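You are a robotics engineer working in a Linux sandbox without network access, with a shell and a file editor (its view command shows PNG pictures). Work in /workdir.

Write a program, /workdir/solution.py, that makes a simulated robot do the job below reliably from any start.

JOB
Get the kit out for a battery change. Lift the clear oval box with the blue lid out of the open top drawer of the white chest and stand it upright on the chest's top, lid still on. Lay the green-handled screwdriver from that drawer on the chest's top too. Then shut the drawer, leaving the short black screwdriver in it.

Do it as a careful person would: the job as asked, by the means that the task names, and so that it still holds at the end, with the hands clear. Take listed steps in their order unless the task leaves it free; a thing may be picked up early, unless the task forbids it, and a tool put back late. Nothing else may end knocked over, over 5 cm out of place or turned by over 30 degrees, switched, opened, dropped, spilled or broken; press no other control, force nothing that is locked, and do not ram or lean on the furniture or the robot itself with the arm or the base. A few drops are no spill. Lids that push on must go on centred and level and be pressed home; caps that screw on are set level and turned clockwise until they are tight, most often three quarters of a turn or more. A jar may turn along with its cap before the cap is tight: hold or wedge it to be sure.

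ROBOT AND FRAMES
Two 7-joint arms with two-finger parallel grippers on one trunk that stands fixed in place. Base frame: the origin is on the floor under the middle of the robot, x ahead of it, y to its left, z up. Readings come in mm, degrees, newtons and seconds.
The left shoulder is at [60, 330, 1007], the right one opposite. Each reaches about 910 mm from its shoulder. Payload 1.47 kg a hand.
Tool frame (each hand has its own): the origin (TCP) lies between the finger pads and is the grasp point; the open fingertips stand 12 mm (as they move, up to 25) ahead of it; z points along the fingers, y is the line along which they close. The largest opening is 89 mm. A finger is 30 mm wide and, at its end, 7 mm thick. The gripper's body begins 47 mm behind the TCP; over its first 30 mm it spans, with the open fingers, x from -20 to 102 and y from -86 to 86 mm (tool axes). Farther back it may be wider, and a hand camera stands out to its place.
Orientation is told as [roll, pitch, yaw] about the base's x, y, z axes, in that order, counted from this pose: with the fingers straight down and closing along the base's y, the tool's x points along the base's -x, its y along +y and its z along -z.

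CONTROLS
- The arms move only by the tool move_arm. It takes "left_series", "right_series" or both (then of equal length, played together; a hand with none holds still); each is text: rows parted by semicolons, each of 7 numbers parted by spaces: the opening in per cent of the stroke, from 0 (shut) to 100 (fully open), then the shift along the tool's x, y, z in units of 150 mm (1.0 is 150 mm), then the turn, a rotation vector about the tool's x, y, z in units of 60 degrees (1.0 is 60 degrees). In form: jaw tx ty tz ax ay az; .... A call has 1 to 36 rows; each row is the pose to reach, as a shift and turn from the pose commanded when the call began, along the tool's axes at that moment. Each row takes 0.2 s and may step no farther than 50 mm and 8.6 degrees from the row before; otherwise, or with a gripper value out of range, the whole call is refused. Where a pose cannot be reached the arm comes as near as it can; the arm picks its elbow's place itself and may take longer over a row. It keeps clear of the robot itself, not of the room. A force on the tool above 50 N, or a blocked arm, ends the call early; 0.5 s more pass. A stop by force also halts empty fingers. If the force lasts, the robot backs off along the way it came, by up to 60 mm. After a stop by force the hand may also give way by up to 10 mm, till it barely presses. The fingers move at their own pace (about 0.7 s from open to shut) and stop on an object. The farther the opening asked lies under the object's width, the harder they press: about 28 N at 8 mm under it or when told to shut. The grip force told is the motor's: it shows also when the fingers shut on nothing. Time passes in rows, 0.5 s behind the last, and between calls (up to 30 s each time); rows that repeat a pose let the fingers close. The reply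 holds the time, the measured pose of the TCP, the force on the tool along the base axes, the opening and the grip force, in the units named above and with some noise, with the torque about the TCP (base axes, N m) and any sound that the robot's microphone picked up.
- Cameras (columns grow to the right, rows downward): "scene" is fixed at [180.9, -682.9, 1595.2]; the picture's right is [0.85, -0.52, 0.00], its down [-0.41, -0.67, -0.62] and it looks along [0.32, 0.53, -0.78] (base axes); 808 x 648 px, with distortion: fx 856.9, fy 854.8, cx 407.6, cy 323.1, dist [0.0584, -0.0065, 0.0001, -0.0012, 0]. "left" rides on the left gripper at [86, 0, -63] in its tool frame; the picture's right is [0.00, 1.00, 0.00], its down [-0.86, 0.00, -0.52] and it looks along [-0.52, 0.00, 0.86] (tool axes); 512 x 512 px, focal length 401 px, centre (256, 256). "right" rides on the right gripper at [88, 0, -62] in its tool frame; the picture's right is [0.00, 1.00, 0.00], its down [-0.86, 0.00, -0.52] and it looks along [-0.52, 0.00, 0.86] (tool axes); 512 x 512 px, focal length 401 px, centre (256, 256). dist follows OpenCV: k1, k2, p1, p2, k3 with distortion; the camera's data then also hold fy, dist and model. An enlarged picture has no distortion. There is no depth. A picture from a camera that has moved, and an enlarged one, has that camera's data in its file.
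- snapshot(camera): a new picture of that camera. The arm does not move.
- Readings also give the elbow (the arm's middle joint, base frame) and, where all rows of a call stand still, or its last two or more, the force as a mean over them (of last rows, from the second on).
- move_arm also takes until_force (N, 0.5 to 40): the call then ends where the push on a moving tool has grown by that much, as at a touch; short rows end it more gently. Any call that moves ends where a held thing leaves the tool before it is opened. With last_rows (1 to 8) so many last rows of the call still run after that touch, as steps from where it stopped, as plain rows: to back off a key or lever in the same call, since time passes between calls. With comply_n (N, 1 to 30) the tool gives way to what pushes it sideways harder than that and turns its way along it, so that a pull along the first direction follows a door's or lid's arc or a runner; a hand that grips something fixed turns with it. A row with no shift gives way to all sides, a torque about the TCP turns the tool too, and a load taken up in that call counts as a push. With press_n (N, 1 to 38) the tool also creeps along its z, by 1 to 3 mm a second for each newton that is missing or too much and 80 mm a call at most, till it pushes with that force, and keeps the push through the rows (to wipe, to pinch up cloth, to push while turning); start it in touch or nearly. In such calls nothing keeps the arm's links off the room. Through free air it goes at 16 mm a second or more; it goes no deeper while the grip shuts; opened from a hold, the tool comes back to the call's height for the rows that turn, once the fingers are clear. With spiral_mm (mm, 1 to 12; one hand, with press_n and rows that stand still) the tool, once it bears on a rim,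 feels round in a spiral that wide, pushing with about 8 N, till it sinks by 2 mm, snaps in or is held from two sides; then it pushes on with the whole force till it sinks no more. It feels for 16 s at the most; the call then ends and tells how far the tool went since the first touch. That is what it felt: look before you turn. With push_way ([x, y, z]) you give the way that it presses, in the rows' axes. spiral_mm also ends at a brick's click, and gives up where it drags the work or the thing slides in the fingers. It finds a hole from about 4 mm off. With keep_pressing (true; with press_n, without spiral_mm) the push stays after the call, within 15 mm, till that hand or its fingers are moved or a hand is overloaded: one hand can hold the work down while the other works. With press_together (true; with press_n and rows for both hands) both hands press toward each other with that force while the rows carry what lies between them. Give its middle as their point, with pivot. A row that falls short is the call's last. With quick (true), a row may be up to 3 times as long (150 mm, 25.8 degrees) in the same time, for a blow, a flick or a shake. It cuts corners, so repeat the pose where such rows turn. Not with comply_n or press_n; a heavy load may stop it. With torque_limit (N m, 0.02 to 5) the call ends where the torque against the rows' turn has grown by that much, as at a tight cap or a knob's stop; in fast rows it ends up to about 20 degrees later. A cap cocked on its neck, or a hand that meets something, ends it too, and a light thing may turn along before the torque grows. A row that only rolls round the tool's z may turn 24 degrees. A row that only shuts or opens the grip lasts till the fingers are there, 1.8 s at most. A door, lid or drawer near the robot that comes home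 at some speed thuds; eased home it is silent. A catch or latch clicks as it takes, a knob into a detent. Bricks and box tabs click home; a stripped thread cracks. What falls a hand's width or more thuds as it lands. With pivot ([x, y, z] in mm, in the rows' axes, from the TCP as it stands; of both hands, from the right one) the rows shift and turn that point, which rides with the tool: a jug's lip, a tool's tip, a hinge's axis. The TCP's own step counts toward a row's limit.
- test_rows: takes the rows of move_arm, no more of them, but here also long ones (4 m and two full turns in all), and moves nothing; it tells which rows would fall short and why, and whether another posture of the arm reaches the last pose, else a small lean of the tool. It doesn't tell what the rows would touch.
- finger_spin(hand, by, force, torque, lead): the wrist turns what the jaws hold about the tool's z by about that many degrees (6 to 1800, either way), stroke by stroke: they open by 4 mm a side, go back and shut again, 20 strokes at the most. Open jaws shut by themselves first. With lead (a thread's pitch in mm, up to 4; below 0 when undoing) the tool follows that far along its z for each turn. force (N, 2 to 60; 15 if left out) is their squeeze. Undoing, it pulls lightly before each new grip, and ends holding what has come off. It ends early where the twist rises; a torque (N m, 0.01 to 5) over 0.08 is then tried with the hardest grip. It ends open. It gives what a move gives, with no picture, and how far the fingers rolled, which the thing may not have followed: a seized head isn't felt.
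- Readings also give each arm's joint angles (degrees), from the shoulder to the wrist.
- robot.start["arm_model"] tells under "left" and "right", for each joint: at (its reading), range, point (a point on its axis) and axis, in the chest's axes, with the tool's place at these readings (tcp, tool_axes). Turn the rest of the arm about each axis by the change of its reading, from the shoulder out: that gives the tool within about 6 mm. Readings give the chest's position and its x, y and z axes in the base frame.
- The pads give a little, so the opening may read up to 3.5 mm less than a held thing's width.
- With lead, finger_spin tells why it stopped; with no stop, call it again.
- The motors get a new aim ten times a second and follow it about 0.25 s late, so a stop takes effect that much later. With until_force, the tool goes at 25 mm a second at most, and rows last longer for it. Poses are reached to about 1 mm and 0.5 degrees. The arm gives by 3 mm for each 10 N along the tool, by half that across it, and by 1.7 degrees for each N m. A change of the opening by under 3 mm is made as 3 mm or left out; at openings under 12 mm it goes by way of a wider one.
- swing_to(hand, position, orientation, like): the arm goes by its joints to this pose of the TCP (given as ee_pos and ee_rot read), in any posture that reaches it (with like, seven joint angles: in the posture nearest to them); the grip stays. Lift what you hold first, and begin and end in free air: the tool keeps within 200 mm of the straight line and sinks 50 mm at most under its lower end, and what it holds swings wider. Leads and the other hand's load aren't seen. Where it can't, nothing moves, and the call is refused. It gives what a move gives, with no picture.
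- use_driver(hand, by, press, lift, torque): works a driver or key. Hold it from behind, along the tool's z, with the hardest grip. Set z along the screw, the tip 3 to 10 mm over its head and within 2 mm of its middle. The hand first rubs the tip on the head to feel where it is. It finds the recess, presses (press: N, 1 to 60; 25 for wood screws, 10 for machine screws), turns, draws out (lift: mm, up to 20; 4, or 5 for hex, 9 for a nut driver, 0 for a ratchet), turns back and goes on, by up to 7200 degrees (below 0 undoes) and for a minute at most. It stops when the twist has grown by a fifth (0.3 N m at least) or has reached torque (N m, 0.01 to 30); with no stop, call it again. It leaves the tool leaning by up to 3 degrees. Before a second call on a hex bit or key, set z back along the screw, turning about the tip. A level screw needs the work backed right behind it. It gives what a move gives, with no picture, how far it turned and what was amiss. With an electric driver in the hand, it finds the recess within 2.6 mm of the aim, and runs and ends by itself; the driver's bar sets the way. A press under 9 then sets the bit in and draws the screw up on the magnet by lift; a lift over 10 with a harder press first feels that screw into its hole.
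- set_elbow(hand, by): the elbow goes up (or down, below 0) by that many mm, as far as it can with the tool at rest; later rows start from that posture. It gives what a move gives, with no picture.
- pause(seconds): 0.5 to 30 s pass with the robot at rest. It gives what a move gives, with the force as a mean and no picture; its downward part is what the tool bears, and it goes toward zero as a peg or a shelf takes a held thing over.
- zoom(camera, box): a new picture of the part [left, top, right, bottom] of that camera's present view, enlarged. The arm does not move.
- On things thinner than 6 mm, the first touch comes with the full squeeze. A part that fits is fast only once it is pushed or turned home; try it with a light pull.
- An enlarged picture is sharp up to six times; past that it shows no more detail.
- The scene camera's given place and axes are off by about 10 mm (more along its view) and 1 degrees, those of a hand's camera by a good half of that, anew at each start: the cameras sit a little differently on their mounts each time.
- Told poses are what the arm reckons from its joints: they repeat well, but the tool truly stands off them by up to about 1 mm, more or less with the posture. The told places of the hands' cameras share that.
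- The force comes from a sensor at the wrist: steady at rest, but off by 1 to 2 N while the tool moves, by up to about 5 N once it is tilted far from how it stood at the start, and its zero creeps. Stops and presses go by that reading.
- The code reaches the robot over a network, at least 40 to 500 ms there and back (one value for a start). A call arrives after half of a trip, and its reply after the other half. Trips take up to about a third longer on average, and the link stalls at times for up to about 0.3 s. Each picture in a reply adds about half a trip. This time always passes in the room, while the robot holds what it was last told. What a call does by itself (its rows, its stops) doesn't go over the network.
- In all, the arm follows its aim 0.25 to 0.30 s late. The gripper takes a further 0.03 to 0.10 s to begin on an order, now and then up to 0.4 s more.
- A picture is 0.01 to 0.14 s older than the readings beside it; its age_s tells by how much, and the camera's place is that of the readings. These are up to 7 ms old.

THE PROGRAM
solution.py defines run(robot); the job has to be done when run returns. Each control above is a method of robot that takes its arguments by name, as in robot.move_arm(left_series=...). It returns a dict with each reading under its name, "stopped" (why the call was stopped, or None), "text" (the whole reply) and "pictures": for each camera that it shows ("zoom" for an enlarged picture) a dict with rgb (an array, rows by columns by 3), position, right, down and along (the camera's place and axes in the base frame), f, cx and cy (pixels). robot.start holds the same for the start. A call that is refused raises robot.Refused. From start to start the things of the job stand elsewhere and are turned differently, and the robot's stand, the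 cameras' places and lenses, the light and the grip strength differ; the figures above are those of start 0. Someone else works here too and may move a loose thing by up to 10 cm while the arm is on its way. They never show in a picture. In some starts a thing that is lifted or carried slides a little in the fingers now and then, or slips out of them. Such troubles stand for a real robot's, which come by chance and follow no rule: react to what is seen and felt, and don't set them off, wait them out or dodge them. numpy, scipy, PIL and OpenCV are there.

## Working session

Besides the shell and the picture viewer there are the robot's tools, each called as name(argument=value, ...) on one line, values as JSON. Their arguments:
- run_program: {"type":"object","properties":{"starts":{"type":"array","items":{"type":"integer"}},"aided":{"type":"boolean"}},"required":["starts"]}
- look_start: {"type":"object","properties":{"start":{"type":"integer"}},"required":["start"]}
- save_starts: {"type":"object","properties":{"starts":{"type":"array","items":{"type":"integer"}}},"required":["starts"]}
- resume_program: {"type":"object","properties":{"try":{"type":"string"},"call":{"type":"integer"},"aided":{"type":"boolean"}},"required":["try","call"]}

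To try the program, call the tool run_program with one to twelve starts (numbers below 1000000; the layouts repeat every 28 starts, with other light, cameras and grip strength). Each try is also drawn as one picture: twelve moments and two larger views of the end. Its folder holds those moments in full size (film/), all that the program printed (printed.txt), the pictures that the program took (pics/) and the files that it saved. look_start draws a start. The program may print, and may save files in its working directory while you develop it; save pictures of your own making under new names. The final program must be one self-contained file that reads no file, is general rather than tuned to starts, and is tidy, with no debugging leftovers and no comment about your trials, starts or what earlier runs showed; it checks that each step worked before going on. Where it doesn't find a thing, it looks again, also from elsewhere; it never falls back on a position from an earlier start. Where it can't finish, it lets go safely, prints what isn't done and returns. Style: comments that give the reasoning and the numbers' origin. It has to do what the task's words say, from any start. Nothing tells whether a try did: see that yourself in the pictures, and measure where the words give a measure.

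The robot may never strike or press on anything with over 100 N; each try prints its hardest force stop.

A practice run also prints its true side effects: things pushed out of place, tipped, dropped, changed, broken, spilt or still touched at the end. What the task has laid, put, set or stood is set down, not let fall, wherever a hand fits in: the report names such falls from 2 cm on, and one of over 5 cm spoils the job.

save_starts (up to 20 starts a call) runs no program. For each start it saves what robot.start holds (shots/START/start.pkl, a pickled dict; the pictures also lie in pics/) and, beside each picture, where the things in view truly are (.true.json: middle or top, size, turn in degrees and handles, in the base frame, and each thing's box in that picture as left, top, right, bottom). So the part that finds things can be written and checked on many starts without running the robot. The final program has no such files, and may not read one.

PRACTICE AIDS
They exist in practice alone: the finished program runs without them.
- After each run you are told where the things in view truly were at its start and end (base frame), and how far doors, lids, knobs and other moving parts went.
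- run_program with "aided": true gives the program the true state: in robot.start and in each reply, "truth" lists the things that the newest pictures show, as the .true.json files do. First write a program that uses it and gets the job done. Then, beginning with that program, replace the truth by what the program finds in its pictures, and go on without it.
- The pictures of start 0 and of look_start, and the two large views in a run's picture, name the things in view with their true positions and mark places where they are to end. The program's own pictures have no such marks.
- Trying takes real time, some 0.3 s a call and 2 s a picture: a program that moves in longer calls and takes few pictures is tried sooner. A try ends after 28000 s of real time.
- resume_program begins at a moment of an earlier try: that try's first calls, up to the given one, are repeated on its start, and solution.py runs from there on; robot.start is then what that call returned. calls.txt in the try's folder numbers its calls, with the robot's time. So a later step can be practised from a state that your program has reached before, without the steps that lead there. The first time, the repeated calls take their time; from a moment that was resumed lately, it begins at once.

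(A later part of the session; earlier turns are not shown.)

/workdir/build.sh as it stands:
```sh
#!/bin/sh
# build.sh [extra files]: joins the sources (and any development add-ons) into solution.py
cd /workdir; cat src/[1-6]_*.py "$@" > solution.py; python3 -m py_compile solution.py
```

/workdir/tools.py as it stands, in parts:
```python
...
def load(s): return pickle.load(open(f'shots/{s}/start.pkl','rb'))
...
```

```bash
cd /workdir && python3 - <<'E'
import json,glob
f=sorted(glob.glob('shots/*/pics/*scene.true.json'))[0]
print(f); print(json.dumps(json.load(open(f)))[:2500])
E
cat NOTES* notes* 2>/dev/null | head -80
```

```text
shots/0/pics/000_scene.true.json
{"time_s": 0.0, "things": [{"name": "oval box", "centre": [573.0, 96.0, 474.0], "size": [179.0, 96.0, 98.0], "yaw": 160.0, "tilt": 0, "foot_top_z": [425.0, 523.0], "box": [326, 316, 394, 351]}, {"name": "drawer chest top", "top": [694.0, -140.0, 603.0], "size": [420.0, 320.0], "yaw": -135.0}, {"name": "cross-head screwdriver", "centre": [393.0, 36.0, 434.0], "size": [170.0, 18.0, 18.0], "yaw": 100.0, "tilt": 0, "foot_top_z": [425.0, 443.0], "box": [260, 363, 329, 430]}, {"name": "top drawer", "centre": [451.0, 104.0, 464.0], "handles": [[325.0, 226.0, 492.0]], "moves": "slides", "axis": [-0.71, 0.71, 0.0], "now": 300.0, "shut_open": [0.0, 300.0], "box": [142, 225, 419, 489]}, {"name": "drawer lock", "centre": [501.0, 323.0, 561.0], "moves": "turns", "axis": [0.71, -0.71, 0.0], "pivot": [483.0, 340.0, 561.0], "now": -0.0, "shut_open": [0.0, 90.0]}, {"name": "blue box lid", "centre": [573.0, 96.0, 521.0], "size": [186.0, 103.0, 11.0], "yaw": 160.0, "tilt": 0, "foot_top_z": [516.0, 527.0], "box": [312, 262, 411, 323]}]}
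```

```bash
cd /workdir && ./build.sh && wc -l solution.py && echo "long lines: $(awk 'length>100' solution.py | wc -l)" && echo "--- file/debug/truth use:" && (grep -n -i -E "open\(|pickle|truth|\.json|imwrite|\.save|debug|todo|start [0-9]|time\.sleep" solution.py || echo none) && echo "--- prints:" && grep -n "print(" solution.py && python3 - <<'E'
import ast,re
src=open('/workdir/solution.py').read(); t=ast.parse(src)
names=[n.name for n in ast.walk(t) if isinstance(n,(ast.FunctionDef,ast.ClassDef)) and not n.name.startswith('__')]
names+=[x.id for n in t.body if isinstance(n,ast.Assign) for tg in n.targets for x in ast.walk(tg) if isinstance(x,ast.Name)]
names+=[a.asname or a.name for n in t.body if isinstance(n,(ast.Import,ast.ImportFrom)) for a in n.names]
print('unused:',[n for n in names if len(re.findall(r'\b'+n+r'\b',src))<2])
E
cp solution.py solution_run027.py
```

```text
1373 solution.py
long lines: 0
--- file/debug/truth use:
941:    def into_the_open(self, kind, pose):
1007:        taking, aside = pose @ grip.taking, self.into_the_open(kind, pose)
1051:        aside, pull = self.into_the_open(Driver, pose), 45 * across
--- prints:
1133:            print(f"Setback: {setback}.")
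1320:                print(f"Left where it fell on the top, without being set down: {kind.name}.")
1366:        print("The box and the green screwdriver are on the chest's top, and the drawer is shut.")
1368:        print(f"Given up, as {setback}. Not done: {'; '.join(name for name, _ in steps)}.")
1373:        print(f"The hands may not be clear, as {setback}.")
unused: []
```

run_program(starts=[69,70,71,72,73,74,75,76,77,78,79,80])

```text
start 69: the program ran to its end; ended at 216 s after 76 calls; force stops 0; side effects: none; picture: runs/027_start69/film.png
truly, at the start (base frame, mm): oval box middle [558.0, 131.0, 474.0], turned -165.0 degrees; drawer chest top top [729.0, -176.0, 603.0], turned -135.0 degrees; cross-head screwdriver middle [429.0, -57.0, 434.0], turned 127.0 degrees; top drawer middle [486.0, 68.0, 464.0], slid to 300.0 (shut 0.0, open 300.0); drawer lock middle [536.0, 287.0, 561.0], turned to -0.0 degrees (shut 0.0, open 90.0); blue box lid middle [558.0, 131.0, 521.0], turned -165.0 degrees; zinc-carbon battery middle [586.0, 134.0, 435.0], turned -167.0 degrees; zinc-carbon battery middle [527.0, 110.0, 435.0], turned -157.0 degrees
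truly, at the end (base frame, mm): oval box middle [725.0, -116.0, 652.0], turned -165.0 degrees; drawer chest top top [729.0, -176.0, 603.0], turned -135.0 degrees; cross-head screwdriver middle [594.0, -264.0, 612.0], turned 136.0 degrees; top drawer middle [698.0, -144.0, 464.0], slid to -0.0 (shut 0.0, open 300.0)
truly, parts that move: top drawer slides from 0 (shut) to 300 (open) mm: 300 at the start, -0 to 300 on the way, -0 at the end; drawer lock turns from 0 (shut) to 90 (open) degrees: -0 at the start, -0 to -0 on the way, -0 at the end; locking bar slides from 0 (shut) to 4 (open) mm: -0 at the start, -0 to -0 on the way, -0 at the end; middle drawer slides from 0 (shut) to 300 (open) mm: 0 at the start, 0 to 0 on the way, 0 at the end; bottom drawer slides from 0 (shut) to 300 (open) mm: 0 at the start, 0 to 0 on the way, 0 at the end
The box and the green screwdriver are on the chest's top, and the drawer is shut.

start 70: the program ran to its end; ended at 188 s after 78 calls; force stops 0; side effects: none; picture: runs/027_start70/film.png
truly, at the start (base frame, mm): oval box middle [547.0, 168.0, 474.0], turned -36.0 degrees; drawer chest top top [694.0, -140.0, 603.0], turned -135.0 degrees; cross-head screwdriver middle [498.0, 50.0, 434.0], turned -25.0 degrees; top drawer middle [451.0, 104.0, 464.0], slid to 300.0 (shut 0.0, open 300.0); drawer lock middle [501.0, 323.0, 561.0], turned to -0.0 degrees (shut 0.0, open 90.0); blue box lid middle [547.0, 168.0, 521.0], turned -36.0 degrees
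truly, at the end (base frame, mm): oval box middle [732.0, -67.0, 652.0], turned -30.0 degrees; drawer chest top top [694.0, -140.0, 603.0], turned -135.0 degrees; cross-head screwdriver middle [619.0, -216.0, 612.0], turned -30.0 degrees; top drawer middle [663.0, -108.0, 464.0], slid to -0.0 (shut 0.0, open 300.0)
truly, parts that move: top drawer slides from 0 (shut) to 300 (open) mm: 300 at the start, -0 to 300 on the way, -0 at the end; drawer lock turns from 0 (shut) to 90 (open) degrees: -0 at the start, -0 to -0 on the way, -0 at the end; locking bar slides from 0 (shut) to 4 (open) mm: -0 at the start, -0 to -0 on the way, -0 at the end; middle drawer slides from 0 (shut) to 300 (open) mm: 0 at the start, 0 to 0 on the way, 0 at the end
The box and the green screwdriver are on the chest's top, and the drawer is shut.

start 71: the program ran to its end; ended at 323 s after 126 calls; force stops 0; side effects: none; picture: runs/027_start71/film.png
truly, at the start (base frame, mm): oval box middle [650.0, 130.0, 474.0], turned -75.0 degrees; drawer chest top top [800.0, -176.0, 603.0], turned -135.0 degrees; cross-head screwdriver middle [485.0, 4.0, 434.0], turned -45.0 degrees; top drawer middle [557.0, 68.0, 464.0], slid to 300.0 (shut 0.0, open 300.0); drawer lock middle [607.0, 288.0, 561.0], turned to -0.0 degrees (shut 0.0, open 90.0); stubby flat screwdriver middle [551.0, -170.0, 434.0], turned -43.0 degrees; blue box lid middle [650.0, 130.0, 521.0], turned -75.0 degrees
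truly, at the end (base frame, mm): oval box middle [794.0, -134.0, 652.0], turned -90.0 degrees; drawer chest top top [800.0, -176.0, 603.0], turned -135.0 degrees; cross-head screwdriver middle [705.0, -276.0, 612.0], turned -45.0 degrees; top drawer middle [769.0, -144.0, 464.0], slid to -0.0 (shut 0.0, open 300.0)
truly, parts that move: top drawer slides from 0 (shut) to 300 (open) mm: 300 at the start, -0 to 300 on the way, -0 at the end; drawer lock turns from 0 (shut) to 90 (open) degrees: -0 at the start, -0 to -0 on the way, -0 at the end; locking bar slides from 0 (shut) to 4 (open) mm: -0 at the start, -0 to -0 on the way, -0 at the end; middle drawer slides from 0 (shut) to 300 (open) mm: 0 at the start, 0 to 0 on the way, 0 at the end
Setback: the left hand didn't arrive: stopped in row 13 (left hand): the held thing left the tool; the commanded pose is now the measured one.
Setback: the right hand didn't arrive: stopped in row 4 (right hand): the held thing left the tool; the commanded pose is now the measured one.
Setback: the right hand didn't arrive: stopped in row 10 (right hand): the held thing left the tool; the commanded pose is now the measured one.
The box and the green screwdriver are on the chest's top, and the drawer is shut.

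start 72: the program ran to its end; ended at 248 s after 88 calls; force stops 0; side effects: none; picture: runs/027_start72/film.png
truly, at the start (base frame, mm): oval box middle [619.0, 98.0, 474.0], turned -36.0 degrees; drawer chest top top [765.0, -211.0, 603.0], turned -135.0 degrees; cross-head screwdriver middle [592.0, -31.0, 434.0], turned 122.0 degrees; top drawer middle [522.0, 33.0, 464.0], slid to 300.0 (shut 0.0, open 300.0); drawer lock middle [572.0, 252.0, 561.0], turned to -0.0 degrees (shut 0.0, open 90.0); blue box lid middle [619.0, 98.0, 521.0], turned -36.0 degrees
truly, at the end (base frame, mm): oval box middle [780.0, -157.0, 652.0], turned -30.0 degrees; drawer chest top top [765.0, -211.0, 603.0], turned -135.0 degrees; cross-head screwdriver middle [664.0, -305.0, 612.0], turned 134.0 degrees; top drawer middle [734.0, -179.0, 464.0], slid to -0.0 (shut 0.0, open 300.0)
truly, parts that move: top drawer slides from 0 (shut) to 300 (open) mm: 300 at the start, -0 to 300 on the way, -0 at the end; drawer lock turns from 0 (shut) to 90 (open) degrees: -0 at the start, -0 to -0 on the way, -0 at the end; locking bar slides from 0 (shut) to 4 (open) mm: -0 at the start, -0 to -0 on the way, -0 at the end; middle drawer slides from 0 (shut) to 300 (open) mm: 0 at the start, 0 to 0 on the way, 0 at the end; bottom drawer slides from 0 (shut) to 300 (open) mm: 0 at the start, 0 to 0 on the way, 0 at the end
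The box and the green screwdriver are on the chest's top, and the drawer is shut.

start 73: the program ran to its end; ended at 221 s after 86 calls; force stops 0; side effects: none; picture: runs/027_start73/film.png
truly, at the start (base frame, mm): oval box middle [597.0, 60.0, 474.0], turned 162.0 degrees; drawer chest top top [729.0, -176.0, 603.0], turned -135.0 degrees; cross-head screwdriver middle [489.0, -22.0, 434.0], turned -58.0 degrees; top drawer middle [486.0, 68.0, 464.0], slid to 300.0 (shut 0.0, open 300.0); drawer lock middle [536.0, 288.0, 561.0], turned to -0.0 degrees (shut 0.0, open 90.0); blue box lid middle [597.0, 60.0, 521.0], turned 162.0 degrees
truly, at the end (base frame, mm): oval box middle [756.0, -110.0, 652.0], turned 165.0 degrees; drawer chest top top [729.0, -176.0, 603.0], turned -135.0 degrees; cross-head screwdriver middle [649.0, -263.0, 612.0], turned -45.0 degrees; top drawer middle [698.0, -144.0, 464.0], slid to -0.0 (shut 0.0, open 300.0)
truly, parts that move: top drawer slides from 0 (shut) to 300 (open) mm: 300 at the start, -0 to 300 on the way, -0 at the end; drawer lock turns from 0 (shut) to 90 (open) degrees: -0 at the start, -0 to -0 on the way, -0 at the end; locking bar slides from 0 (shut) to 4 (open) mm: -0 at the start, -0 to -0 on the way, -0 at the end; middle drawer slides from 0 (shut) to 300 (open) mm: 0 at the start, 0 to 0 on the way, 0 at the end
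Setback: the oval box isn't seen where it was.
The box and the green screwdriver are on the chest's top, and the drawer is shut.

start 74: the program ran to its end; ended at 207 s after 76 calls; force stops 0; side effects: none; picture: runs/027_start74/film.png
truly, at the start (base frame, mm): oval box middle [567.0, 133.0, 474.0], turned -78.0 degrees; drawer chest top top [694.0, -140.0, 603.0], turned -135.0 degrees; cross-head screwdriver middle [424.0, -9.0, 434.0], turned 103.0 degrees; top drawer middle [451.0, 104.0, 464.0], slid to 300.0 (shut 0.0, open 300.0); drawer lock middle [501.0, 323.0, 561.0], turned to -0.0 degrees (shut 0.0, open 90.0); blue box lid middle [567.0, 133.0, 521.0], turned -78.0 degrees; zinc-carbon battery middle [565.0, 161.0, 435.0], turned -80.0 degrees; zinc-carbon battery middle [545.0, 159.0, 435.0], turned -75.0 degrees; stubby flat screwdriver middle [444.0, -136.0, 434.0], turned -43.0 degrees
truly, at the end (base frame, mm): oval box middle [731.0, -60.0, 652.0], turned -75.0 degrees; drawer chest top top [694.0, -140.0, 603.0], turned -135.0 degrees; cross-head screwdriver middle [612.0, -193.0, 612.0], turned 105.0 degrees; top drawer middle [663.0, -108.0, 464.0], slid to -0.0 (shut 0.0, open 300.0)
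truly, parts that move: top drawer slides from 0 (shut) to 300 (open) mm: 300 at the start, -0 to 300 on the way, -0 at the end; drawer lock turns from 0 (shut) to 90 (open) degrees: -0 at the start, -0 to -0 on the way, -0 at the end; locking bar slides from 0 (shut) to 4 (open) mm: -0 at the start, -0 to -0 on the way, -0 at the end; middle drawer slides from 0 (shut) to 300 (open) mm: 0 at the start, 0 to 0 on the way, 0 at the end
The box and the green screwdriver are on the chest's top, and the drawer is shut.

start 75: the program ran to its end; ended at 259 s after 94 calls; force stops 0; side effects: none; picture: runs/027_start75/film.png
truly, at the start (base frame, mm): oval box middle [577.0, 147.0, 474.0], turned -45.0 degrees; drawer chest top top [694.0, -140.0, 603.0], turned -135.0 degrees; cross-head screwdriver middle [357.0, 83.0, 434.0], turned -167.0 degrees; top drawer middle [451.0, 104.0, 464.0], slid to 300.0 (shut 0.0, open 300.0); drawer lock middle [501.0, 323.0, 561.0], turned to -0.0 degrees (shut 0.0, open 90.0); blue box lid middle [577.0, 147.0, 521.0], turned -45.0 degrees
truly, at the end (base frame, mm): oval box middle [740.0, -72.0, 652.0], turned -45.0 degrees; drawer chest top top [694.0, -140.0, 603.0], turned -135.0 degrees; cross-head screwdriver middle [632.0, -189.0, 612.0], turned 165.0 degrees; top drawer middle [663.0, -108.0, 464.0], slid to -0.0 (shut 0.0, open 300.0)
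truly, parts that move: top drawer slides from 0 (shut) to 300 (open) mm: 300 at the start, -0 to 300 on the way, -0 at the end; drawer lock turns from 0 (shut) to 90 (open) degrees: -0 at the start, -0 to -0 on the way, -0 at the end; locking bar slides from 0 (shut) to 4 (open) mm: -0 at the start, -0 to -0 on the way, -0 at the end; middle drawer slides from 0 (shut) to 300 (open) mm: 0 at the start, 0 to 0 on the way, 0 at the end
Setback: the right hand didn't arrive: stopped in row 9 (right hand): the held thing left the tool; the commanded pose is now the measured one.
The box and the green screwdriver are on the chest's top, and the drawer is shut.

start 76: the program ran to its end; ended at 209 s after 76 calls; force stops 0; side effects: none; picture: runs/027_start76/film.png
truly, at the start (base frame, mm): oval box middle [601.0, 156.0, 474.0], turned -51.0 degrees; drawer chest top top [765.0, -140.0, 603.0], turned -135.0 degrees; cross-head screwdriver middle [586.0, 32.0, 434.0], turned -42.0 degrees; top drawer middle [522.0, 104.0, 464.0], slid to 300.0 (shut 0.0, open 300.0); drawer lock middle [571.0, 323.0, 561.0], turned to -0.0 degrees (shut 0.0, open 90.0); blue box lid middle [601.0, 156.0, 521.0], turned -51.0 degrees
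truly, at the end (base frame, mm): oval box middle [779.0, -92.0, 652.0], turned -59.0 degrees; drawer chest top top [765.0, -140.0, 603.0], turned -135.0 degrees; cross-head screwdriver middle [686.0, -227.0, 612.0], turned -45.0 degrees; top drawer middle [734.0, -108.0, 464.0], slid to -0.0 (shut 0.0, open 300.0)
truly, parts that move: top drawer slides from 0 (shut) to 300 (open) mm: 300 at the start, -0 to 300 on the way, -0 at the end; drawer lock turns from 0 (shut) to 90 (open) degrees: -0 at the start, -0 to -0 on the way, -0 at the end; locking bar slides from 0 (shut) to 4 (open) mm: -0 at the start, -0 to -0 on the way, -0 at the end; middle drawer slides from 0 (shut) to 300 (open) mm: 0 at the start, 0 to 0 on the way, 0 at the end
The box and the green screwdriver are on the chest's top, and the drawer is shut.

start 77: the program ran to its end; ended at 227 s after 80 calls; force stops 0; side effects: none; picture: runs/027_start77/film.png
truly, at the start (base frame, mm): oval box middle [657.0, 117.0, 474.0], turned 174.0 degrees; drawer chest top top [765.0, -140.0, 603.0], turned -135.0 degrees; cross-head screwdriver middle [547.0, 48.0, 434.0], turned 141.0 degrees; top drawer middle [522.0, 104.0, 464.0], slid to 300.0 (shut 0.0, open 300.0); drawer lock middle [571.0, 323.0, 561.0], turned to -0.0 degrees (shut 0.0, open 90.0); blue box lid middle [657.0, 117.0, 521.0], turned 174.0 degrees
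truly, at the end (base frame, mm): oval box middle [670.0, -129.0, 652.0], turned -135.0 degrees; drawer chest top top [765.0, -140.0, 603.0], turned -135.0 degrees; cross-head screwdriver middle [760.0, -240.0, 612.0], turned 30.0 degrees; top drawer middle [734.0, -108.0, 464.0], slid to -0.0 (shut 0.0, open 300.0); blue box lid middle [670.0, -129.0, 699.0], turned -135.0 degrees
truly, parts that move: top drawer slides from 0 (shut) to 300 (open) mm: 300 at the start, -0 to 300 on the way, -0 at the end; drawer lock turns from 0 (shut) to 90 (open) degrees: -0 at the start, -0 to -0 on the way, -0 at the end; locking bar slides from 0 (shut) to 4 (open) mm: -0 at the start, -0 to -0 on the way, -0 at the end
The box and the green screwdriver are on the chest's top, and the drawer is shut.

start 78: the program ran to its end; ended at 246 s after 91 calls; force stops 0; side effects: none; picture: runs/027_start78/film.png
truly, at the start (base frame, mm): oval box middle [520.0, 214.0, 474.0], turned 13.0 degrees; drawer chest top top [729.0, -105.0, 603.0], turned -135.0 degrees; cross-head screwdriver middle [596.0, 102.0, 434.0], turned 59.0 degrees; top drawer middle [486.0, 139.0, 464.0], slid to 300.0 (shut 0.0, open 300.0); blue box lid middle [520.0, 214.0, 521.0], turned 13.0 degrees; drawer lock middle [536.0, 358.0, 561.0], turned to -0.0 degrees (shut 0.0, open 90.0)
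truly, at the end (base frame, mm): oval box middle [732.0, -20.0, 652.0], turned 45.0 degrees; drawer chest top top [729.0, -105.0, 603.0], turned -135.0 degrees; cross-head screwdriver middle [600.0, -180.0, 612.0], turned 118.0 degrees; top drawer middle [698.0, -73.0, 464.0], slid to -0.0 (shut 0.0, open 300.0)
truly, parts that move: top drawer slides from 0 (shut) to 300 (open) mm: 300 at the start, -0 to 300 on the way, -0 at the end; drawer lock turns from 0 (shut) to 90 (open) degrees: -0 at the start, -0 to -0 on the way, -0 at the end; locking bar slides from 0 (shut) to 4 (open) mm: -0 at the start, -0 to -0 on the way, -0 at the end
Setback: the left hand didn't arrive: stopped in row 10 (left hand): the held thing left the tool; the commanded pose is now the measured one.
The box and the green screwdriver are on the chest's top, and the drawer is shut.

start 79: the program ran to its end; ended at 205 s after 76 calls; force stops 0; side effects: none; picture: runs/027_start79/film.png
truly, at the start (base frame, mm): oval box middle [556.0, 106.0, 474.0], turned -36.0 degrees; drawer chest top top [694.0, -211.0, 603.0], turned -135.0 degrees; cross-head screwdriver middle [417.0, 37.0, 434.0], turned 93.0 degrees; top drawer middle [451.0, 33.0, 464.0], slid to 300.0 (shut 0.0, open 300.0); drawer lock middle [501.0, 252.0, 561.0], turned to -0.0 degrees (shut 0.0, open 90.0); blue box lid middle [556.0, 106.0, 521.0], turned -36.0 degrees; stubby flat screwdriver middle [510.0, -141.0, 434.0], turned -43.0 degrees
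truly, at the end (base frame, mm): oval box middle [736.0, -131.0, 652.0], turned -30.0 degrees; drawer chest top top [694.0, -211.0, 603.0], turned -135.0 degrees; cross-head screwdriver middle [615.0, -268.0, 612.0], turned 105.0 degrees; top drawer middle [663.0, -179.0, 464.0], slid to -0.0 (shut 0.0, open 300.0)
truly, parts that move: top drawer slides from 0 (shut) to 300 (open) mm: 300 at the start, -0 to 300 on the way, -0 at the end; drawer lock turns from 0 (shut) to 90 (open) degrees: -0 at the start, -0 to -0 on the way, -0 at the end; locking bar slides from 0 (shut) to 4 (open) mm: -0 at the start, -0 to -0 on the way, -0 at the end; middle drawer slides from 0 (shut) to 300 (open) mm: 0 at the start, 0 to 0 on the way, 0 at the end
The box and the green screwdriver are on the chest's top, and the drawer is shut.

start 80: the program ran to its end; ended at 194 s after 76 calls; force stops 0; side effects: none; picture: runs/027_start80/film.png
truly, at the start (base frame, mm): oval box middle [603.0, 29.0, 474.0], turned -41.0 degrees; drawer chest top top [729.0, -246.0, 603.0], turned -135.0 degrees; cross-head screwdriver middle [446.0, -88.0, 434.0], turned 65.0 degrees; top drawer middle [486.0, -2.0, 464.0], slid to 300.0 (shut 0.0, open 300.0); drawer lock middle [536.0, 217.0, 561.0], turned to -0.0 degrees (shut 0.0, open 90.0); blue box lid middle [603.0, 29.0, 521.0], turned -41.0 degrees; zinc-carbon battery middle [585.0, 51.0, 435.0], turned -43.0 degrees; zinc-carbon battery middle [570.0, 37.0, 435.0], turned -38.0 degrees; zinc-carbon battery middle [637.0, 15.0, 435.0], turned -33.0 degrees
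truly, at the end (base frame, mm): oval box middle [771.0, -171.0, 652.0], turned -30.0 degrees; drawer chest top top [729.0, -246.0, 603.0], turned -135.0 degrees; cross-head screwdriver middle [650.0, -307.0, 612.0], turned 105.0 degrees; top drawer middle [698.0, -214.0, 464.0], slid to -0.0 (shut 0.0, open 300.0)
truly, parts that move: top drawer slides from 0 (shut) to 300 (open) mm: 300 at the start, -0 to 300 on the way, -0 at the end; drawer lock turns from 0 (shut) to 90 (open) degrees: -0 at the start, -0 to -0 on the way, -0 at the end; locking bar slides from 0 (shut) to 4 (open) mm: -0 at the start, -0 to -0 on the way, -0 at the end; middle drawer slides from 0 (shut) to 300 (open) mm: 0 at the start, 0 to 0 on the way, 0 at the end
The box and the green screwdriver are on the chest's top, and the drawer is shut.
```

```bash
cd /workdir && cmp solution.py solution_run027.py && echo "solution.py is the file that was tried" && ls runs/027_start71/film | tail -4 && python3 - <<'E'
from PIL import Image, ImageDraw
import numpy as np
S=Image.new('RGB',(4*440,3*352))
for i,n in enumerate(range(69,81)):
    im=Image.open(f'runs/027_start{n}/film.png').convert('RGB').crop((70,600,570,1000)).resize((440,352))
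    a=np.asarray(im).astype(float); im=Image.fromarray(np.clip(a*150/np.median(a),0,255).astype(np.uint8))
    ImageDraw.Draw(im).text((6,6),str(n),fill=(255,0,0))
    S.paste(im,(i%4*440,i//4*352))
S.save('/tmp/ends027.png')
E
head -c 900 runs/027_start71/calls.txt; for n in 71 75 78; do echo; echo == $n; cut -c1-70 runs/027_start$n/calls.txt | sed -n 20,95p | awk '{printf "%s | ", $0}' | cut -c1-2600; done
```

```text
solution.py is the file that was tried
08_196s.png
09_233s.png
10_277s.png
11_323s.png
1 2.9 s move_arm
2 6.6 s swing_to
3 9.6 s move_arm
4 16.3 s swing_to
5 16.5 s snapshot
6 16.8 s snapshot
7 21.2 s swing_to
8 21.4 s snapshot
9 26.5 s swing_to
10 26.8 s snapshot
11 32.5 s swing_to
12 35.7 s swing_to
13 35.9 s snapshot
14 41.8 s swing_to
15 42.1 s snapshot
16 43.8 s snapshot
17 49.2 s swing_to
18 49.4 s snapshot
19 54.3 s swing_to
20 57.3 s move_arm
21 62.1 s move_arm
22 62.2 s snapshot
23 63.7 s move_arm
24 69.4 s move_arm
25 70.9 s move_arm
26 71.2 s snapshot
27 74.5 s move_arm
28 76.3 s move_arm
29 78.1 s move_arm
30 82.5 s move_arm
31 84.2 s move_arm
32 84.5 s snapshot
33 88.8 s swing_to
34 89.0 s snapshot
35 92.2 s swing_to
36 97.2 s swing_to
37 100.2 s move_arm
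38 104.1 s move_arm
39 104.3 s snapshot
40 105.8 s move_arm
41 111.8 s move_arm
42 113.3 s move_arm
43 113.5 s snapshot
44 116.0 s move_arm
45 117.5 s move_arm
46 119.0 s move_arm
47 120.9 s move_arm
48 124.5
== 71
20 57.3 s move_arm | 21 62.1 s move_arm | 22 62.2 s snapshot | 23 63.7 s move_arm | 24 69.4 s move_arm | 25 70.9 s move_arm | 26 71.2 s snapshot | 27 74.5 s move_arm | 28 76.3 s move_arm | 29 78.1 s move_arm | 30 82.5 s move_arm | 31 84.2 s move_arm | 32 84.5 s snapshot | 33 88.8 s swing_to | 34 89.0 s snapshot | 35 92.2 s swing_to | 36 97.2 s swing_to | 37 100.2 s move_arm | 38 104.1 s move_arm | 39 104.3 s snapshot | 40 105.8 s move_arm | 41 111.8 s move_arm | 42 113.3 s move_arm | 43 113.5 s snapshot | 44 116.0 s move_arm | 45 117.5 s move_arm | 46 119.0 s move_arm | 47 120.9 s move_arm | 48 124.5 s move_arm | 49 126.3 s move_arm | 50 126.5 s snapshot | 51 131.2 s swing_to | 52 131.4 s snapshot | 53 136.1 s swing_to | 54 139.1 s move_arm | 55 143.2 s move_arm | 56 143.5 s snapshot | 57 145.0 s move_arm | 58 150.8 s move_arm | 59 152.5 s move_arm | 60 152.7 s snapshot | 61 155.4 s move_arm | 62 157.9 s move_arm | 63 159.6 s move_arm | 64 161.4 s move_arm | 65 163.6 s move_arm | 66 165.3 s move_arm | 67 165.5 s snapshot | 68 170.0 s swing_to | 69 170.3 s snapshot | 70 175.0 s swing_to | 71 177.9 s move_arm | 72 182.7 s move_arm | 73 182.9 s snapshot | 74 184.3 s move_arm | 75 190.1 s move_arm | 76 191.9 s move_arm | 77 192.1 s snapshot | 78 195.6 s move_arm | 79 202.9 s move_arm | 80 204.7 s move_arm | 81 208.2 s move_arm | 82 209.9 s move_arm | 83 211.7 s move_arm | 84 213.5 s move_arm | 85 215.2 s move_arm | 86 215.5 s snapshot | 87 215.9 s snapshot | 88 220.5 s swing_to | 89 220.7 s snapshot | 90 222.4 s swing_to | 91 225.4 s move_arm | 92 233.3 s move_arm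 | 93 235.3 s move_arm | 94 235.5 s snapshot | 95 237.0 s move_arm | 

== 75
20 57.9 s swing_to | 21 61.0 s move_arm | 22 66.0 s move_arm | 23 66.3 s snapshot | 24 67.9 s move_arm | 25 73.8 s move_arm | 26 75.6 s move_arm | 27 75.9 s snapshot | 28 78.5 s move_arm | 29 80.3 s move_arm | 30 82.3 s move_arm | 31 86.7 s move_arm | 32 88.6 s move_arm | 33 88.8 s snapshot | 34 94.2 s swing_to | 35 94.4 s snapshot | 36 96.6 s swing_to | 37 99.7 s move_arm | 38 104.9 s move_arm | 39 105.2 s snapshot | 40 106.8 s move_arm | 41 112.4 s move_arm | 42 114.3 s move_arm | 43 114.5 s snapshot | 44 118.2 s move_arm | 45 125.9 s move_arm | 46 127.8 s move_arm | 47 131.0 s move_arm | 48 132.8 s move_arm | 49 134.7 s move_arm | 50 136.5 s move_arm | 51 138.3 s move_arm | 52 138.6 s snapshot | 53 139.2 s snapshot | 54 142.1 s swing_to | 55 142.4 s snapshot | 56 146.9 s swing_to | 57 150.1 s move_arm | 58 158.1 s move_arm | 59 162.6 s move_arm | 60 162.8 s snapshot | 61 164.4 s move_arm | 62 170.1 s move_arm | 63 171.7 s move_arm | 64 172.0 s snapshot | 65 178.4 s move_arm | 66 186.3 s move_arm | 67 188.1 s move_arm | 68 191.4 s move_arm | 69 193.1 s move_arm | 70 195.0 s move_arm | 71 198.4 s move_arm | 72 200.2 s move_arm | 73 200.5 s snapshot | 74 201.0 s snapshot | 75 203.8 s swing_to | 76 204.1 s snapshot | 77 207.4 s swing_to | 78 209.4 s swing_to | 79 212.4 s move_arm | 80 216.1 s move_arm | 81 218.1 s move_arm | 82 226.1 s move_arm | 83 234.2 s move_arm | 84 235.3 s move_arm | 85 240.2 s move_arm | 86 242.2 s move_arm | 87 244.0 s move_arm | 88 248.7 s move_arm | 89 250.7 s move_arm | 90 251.0 s snapshot | 91 251.5 s snapshot | 92 255.4 s swing_to | 93 255.7 s snapshot | 94 259.0 s swing_to | 

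== 78
20 57.6 s move_arm | 21 62.6 s move_arm | 22 62.8 s snapshot | 23 64.3 s move_arm | 24 69.7 s move_arm | 25 71.2 s move_arm | 26 71.5 s snapshot | 27 75.1 s move_arm | 28 77.7 s move_arm | 29 79.4 s move_arm | 30 81.2 s move_arm | 31 83.7 s move_arm | 32 85.4 s move_arm | 33 85.6 s snapshot | 34 88.5 s swing_to | 35 88.7 s snapshot | 36 92.1 s swing_to | 37 95.1 s move_arm | 38 99.2 s move_arm | 39 99.5 s snapshot | 40 100.9 s move_arm | 41 106.2 s move_arm | 42 108.0 s move_arm | 43 108.2 s snapshot | 44 110.5 s move_arm | 45 117.2 s move_arm | 46 119.1 s move_arm | 47 122.3 s move_arm | 48 123.9 s move_arm | 49 125.6 s move_arm | 50 127.4 s move_arm | 51 129.2 s move_arm | 52 129.3 s snapshot | 53 129.8 s snapshot | 54 132.2 s swing_to | 55 132.3 s snapshot | 56 141.9 s swing_to | 57 145.0 s move_arm | 58 153.0 s move_arm | 59 156.2 s move_arm | 60 156.4 s snapshot | 61 158.0 s move_arm | 62 163.8 s move_arm | 63 165.6 s move_arm | 64 165.8 s snapshot | 65 171.1 s move_arm | 66 178.9 s move_arm | 67 180.5 s move_arm | 68 183.7 s move_arm | 69 185.3 s move_arm | 70 187.0 s move_arm | 71 190.4 s move_arm | 72 192.4 s move_arm | 73 192.6 s snapshot | 74 193.0 s snapshot | 75 198.2 s swing_to | 76 198.5 s snapshot | 77 202.1 s swing_to | 78 205.1 s move_arm | 79 208.7 s move_arm | 80 210.8 s move_arm | 81 218.8 s move_arm | 82 226.8 s move_arm | 83 227.7 s move_arm | 84 232.7 s move_arm | 85 234.6 s move_arm | 86 236.4 s move_arm | 87 240.9 s move_arm | 88 242.9 s move_arm | 89 243.1 s snapshot | 90 243.6 s snapshot | 91 245.8 s swing_to | 
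```

View /tmp/ends027.png

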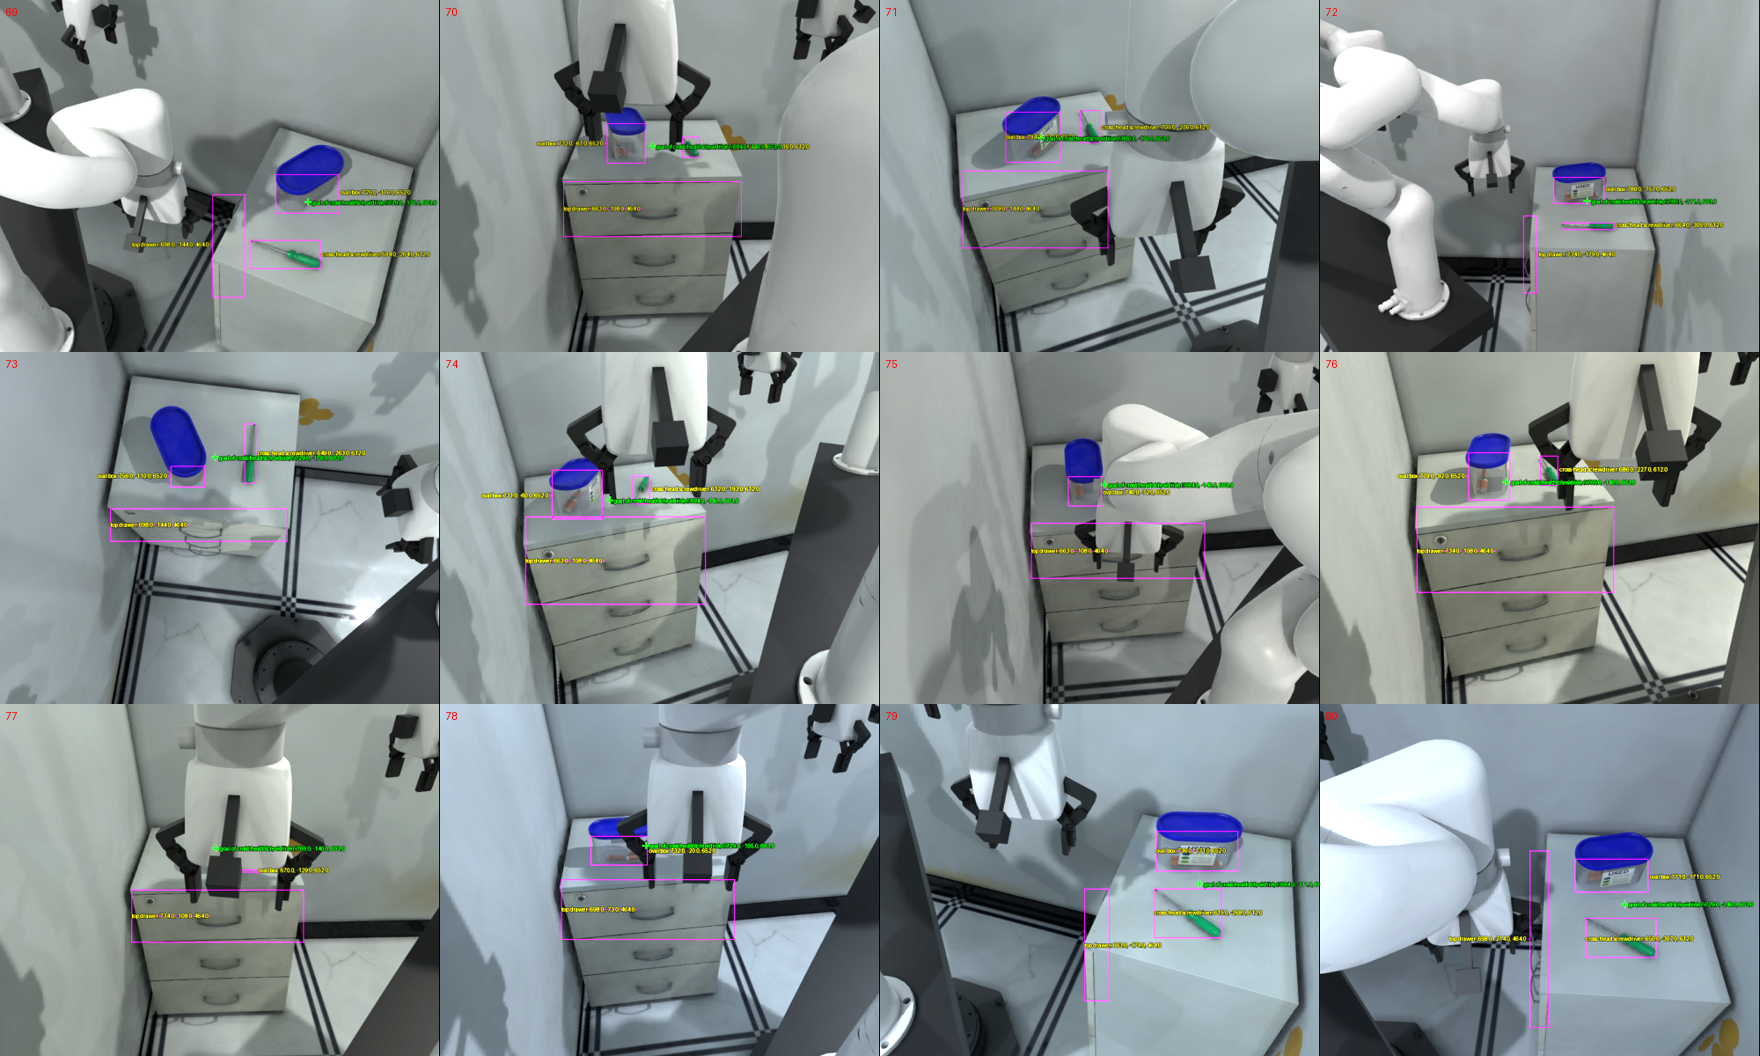

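View /workdir/runs/027_start71/film.png

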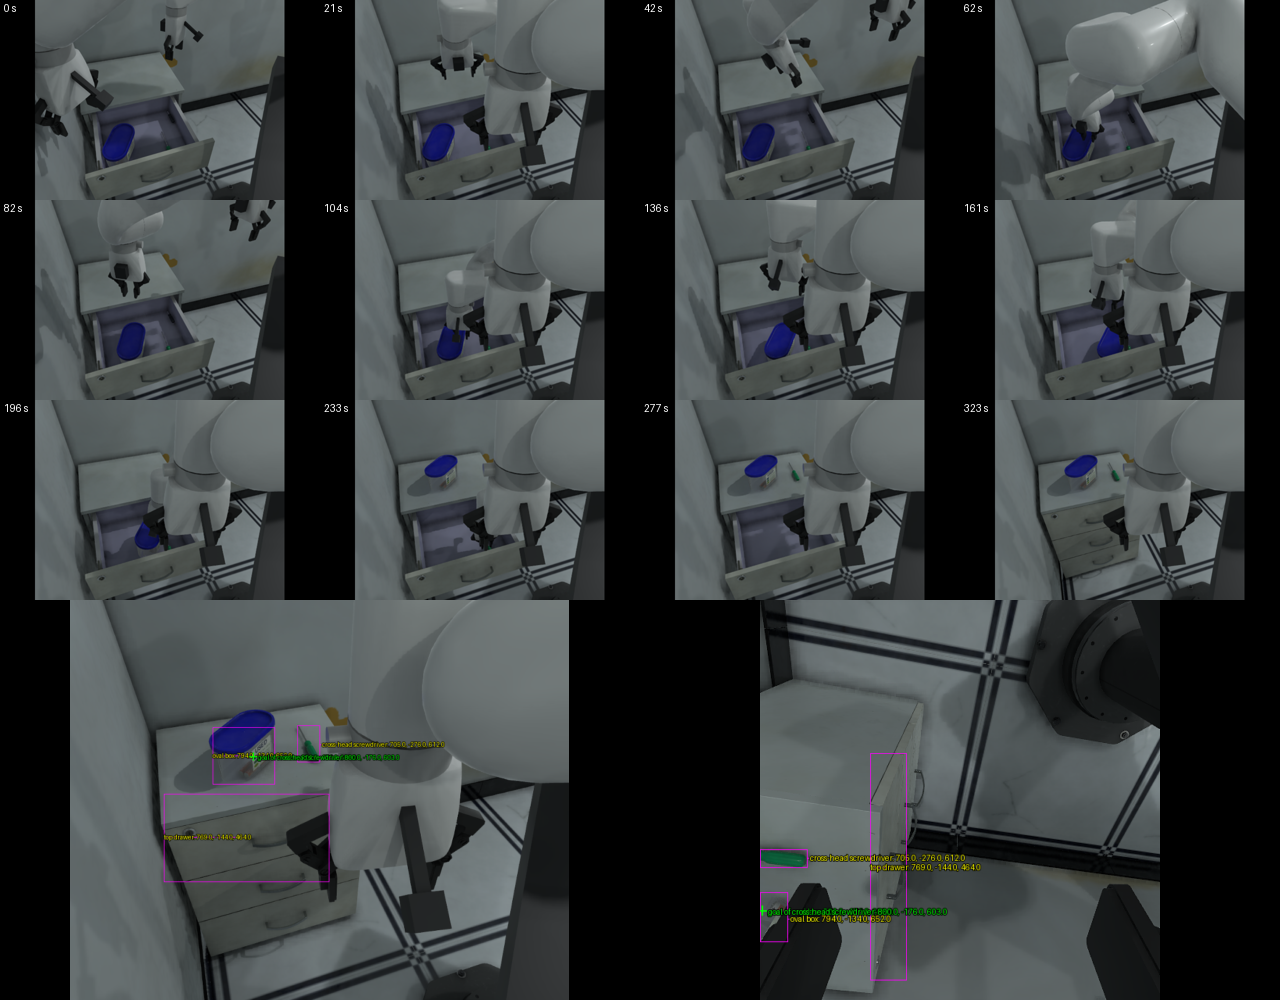

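```bash
cd /workdir && python3 - <<'E'
from PIL import Image, ImageDraw
import numpy as np, glob
P=lambda n:[f for f in sorted(glob.glob(f'runs/027_start{n}/pics/*.png')) if '/000_' not in f]
fs=P(75)[-2:]+P(77)[-2:]+P(78)[-2:]+P(73)[6:12]
S=Image.new('RGB',(6*300,2*300))
for i,f in enumerate(fs):
    a=np.asarray(Image.open(f).convert('RGB').resize((300,300))).astype(float)
    im=Image.fromarray(np.clip(a*130/np.median(a),0,255).astype(np.uint8))
    ImageDraw.Draw(im).text((4,4),f[9:].replace('/pics',''),fill=(255,0,0)); S.paste(im,(i%6*300,i//6*300))
S.save('/tmp/b.png')
E
```

```text
(no output)
```

View /tmp/b.png

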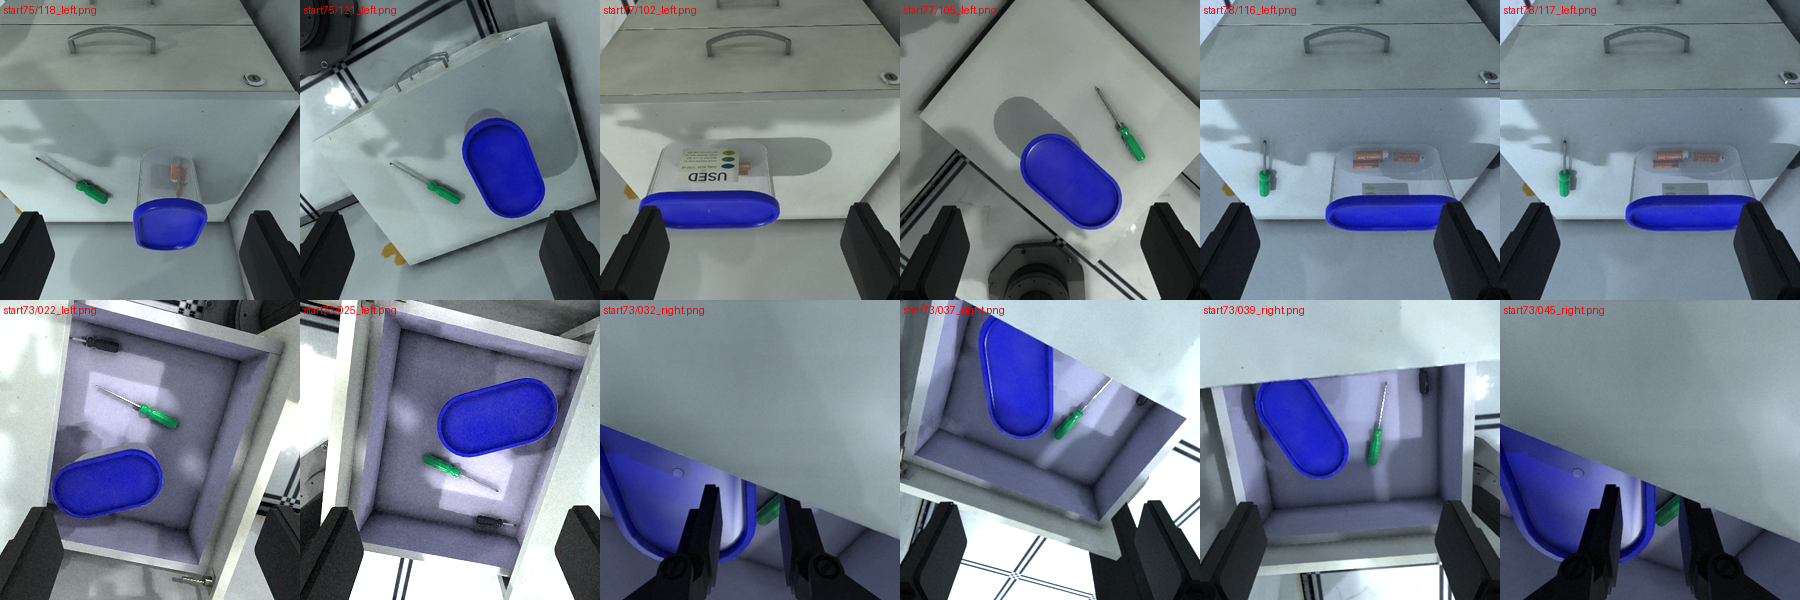

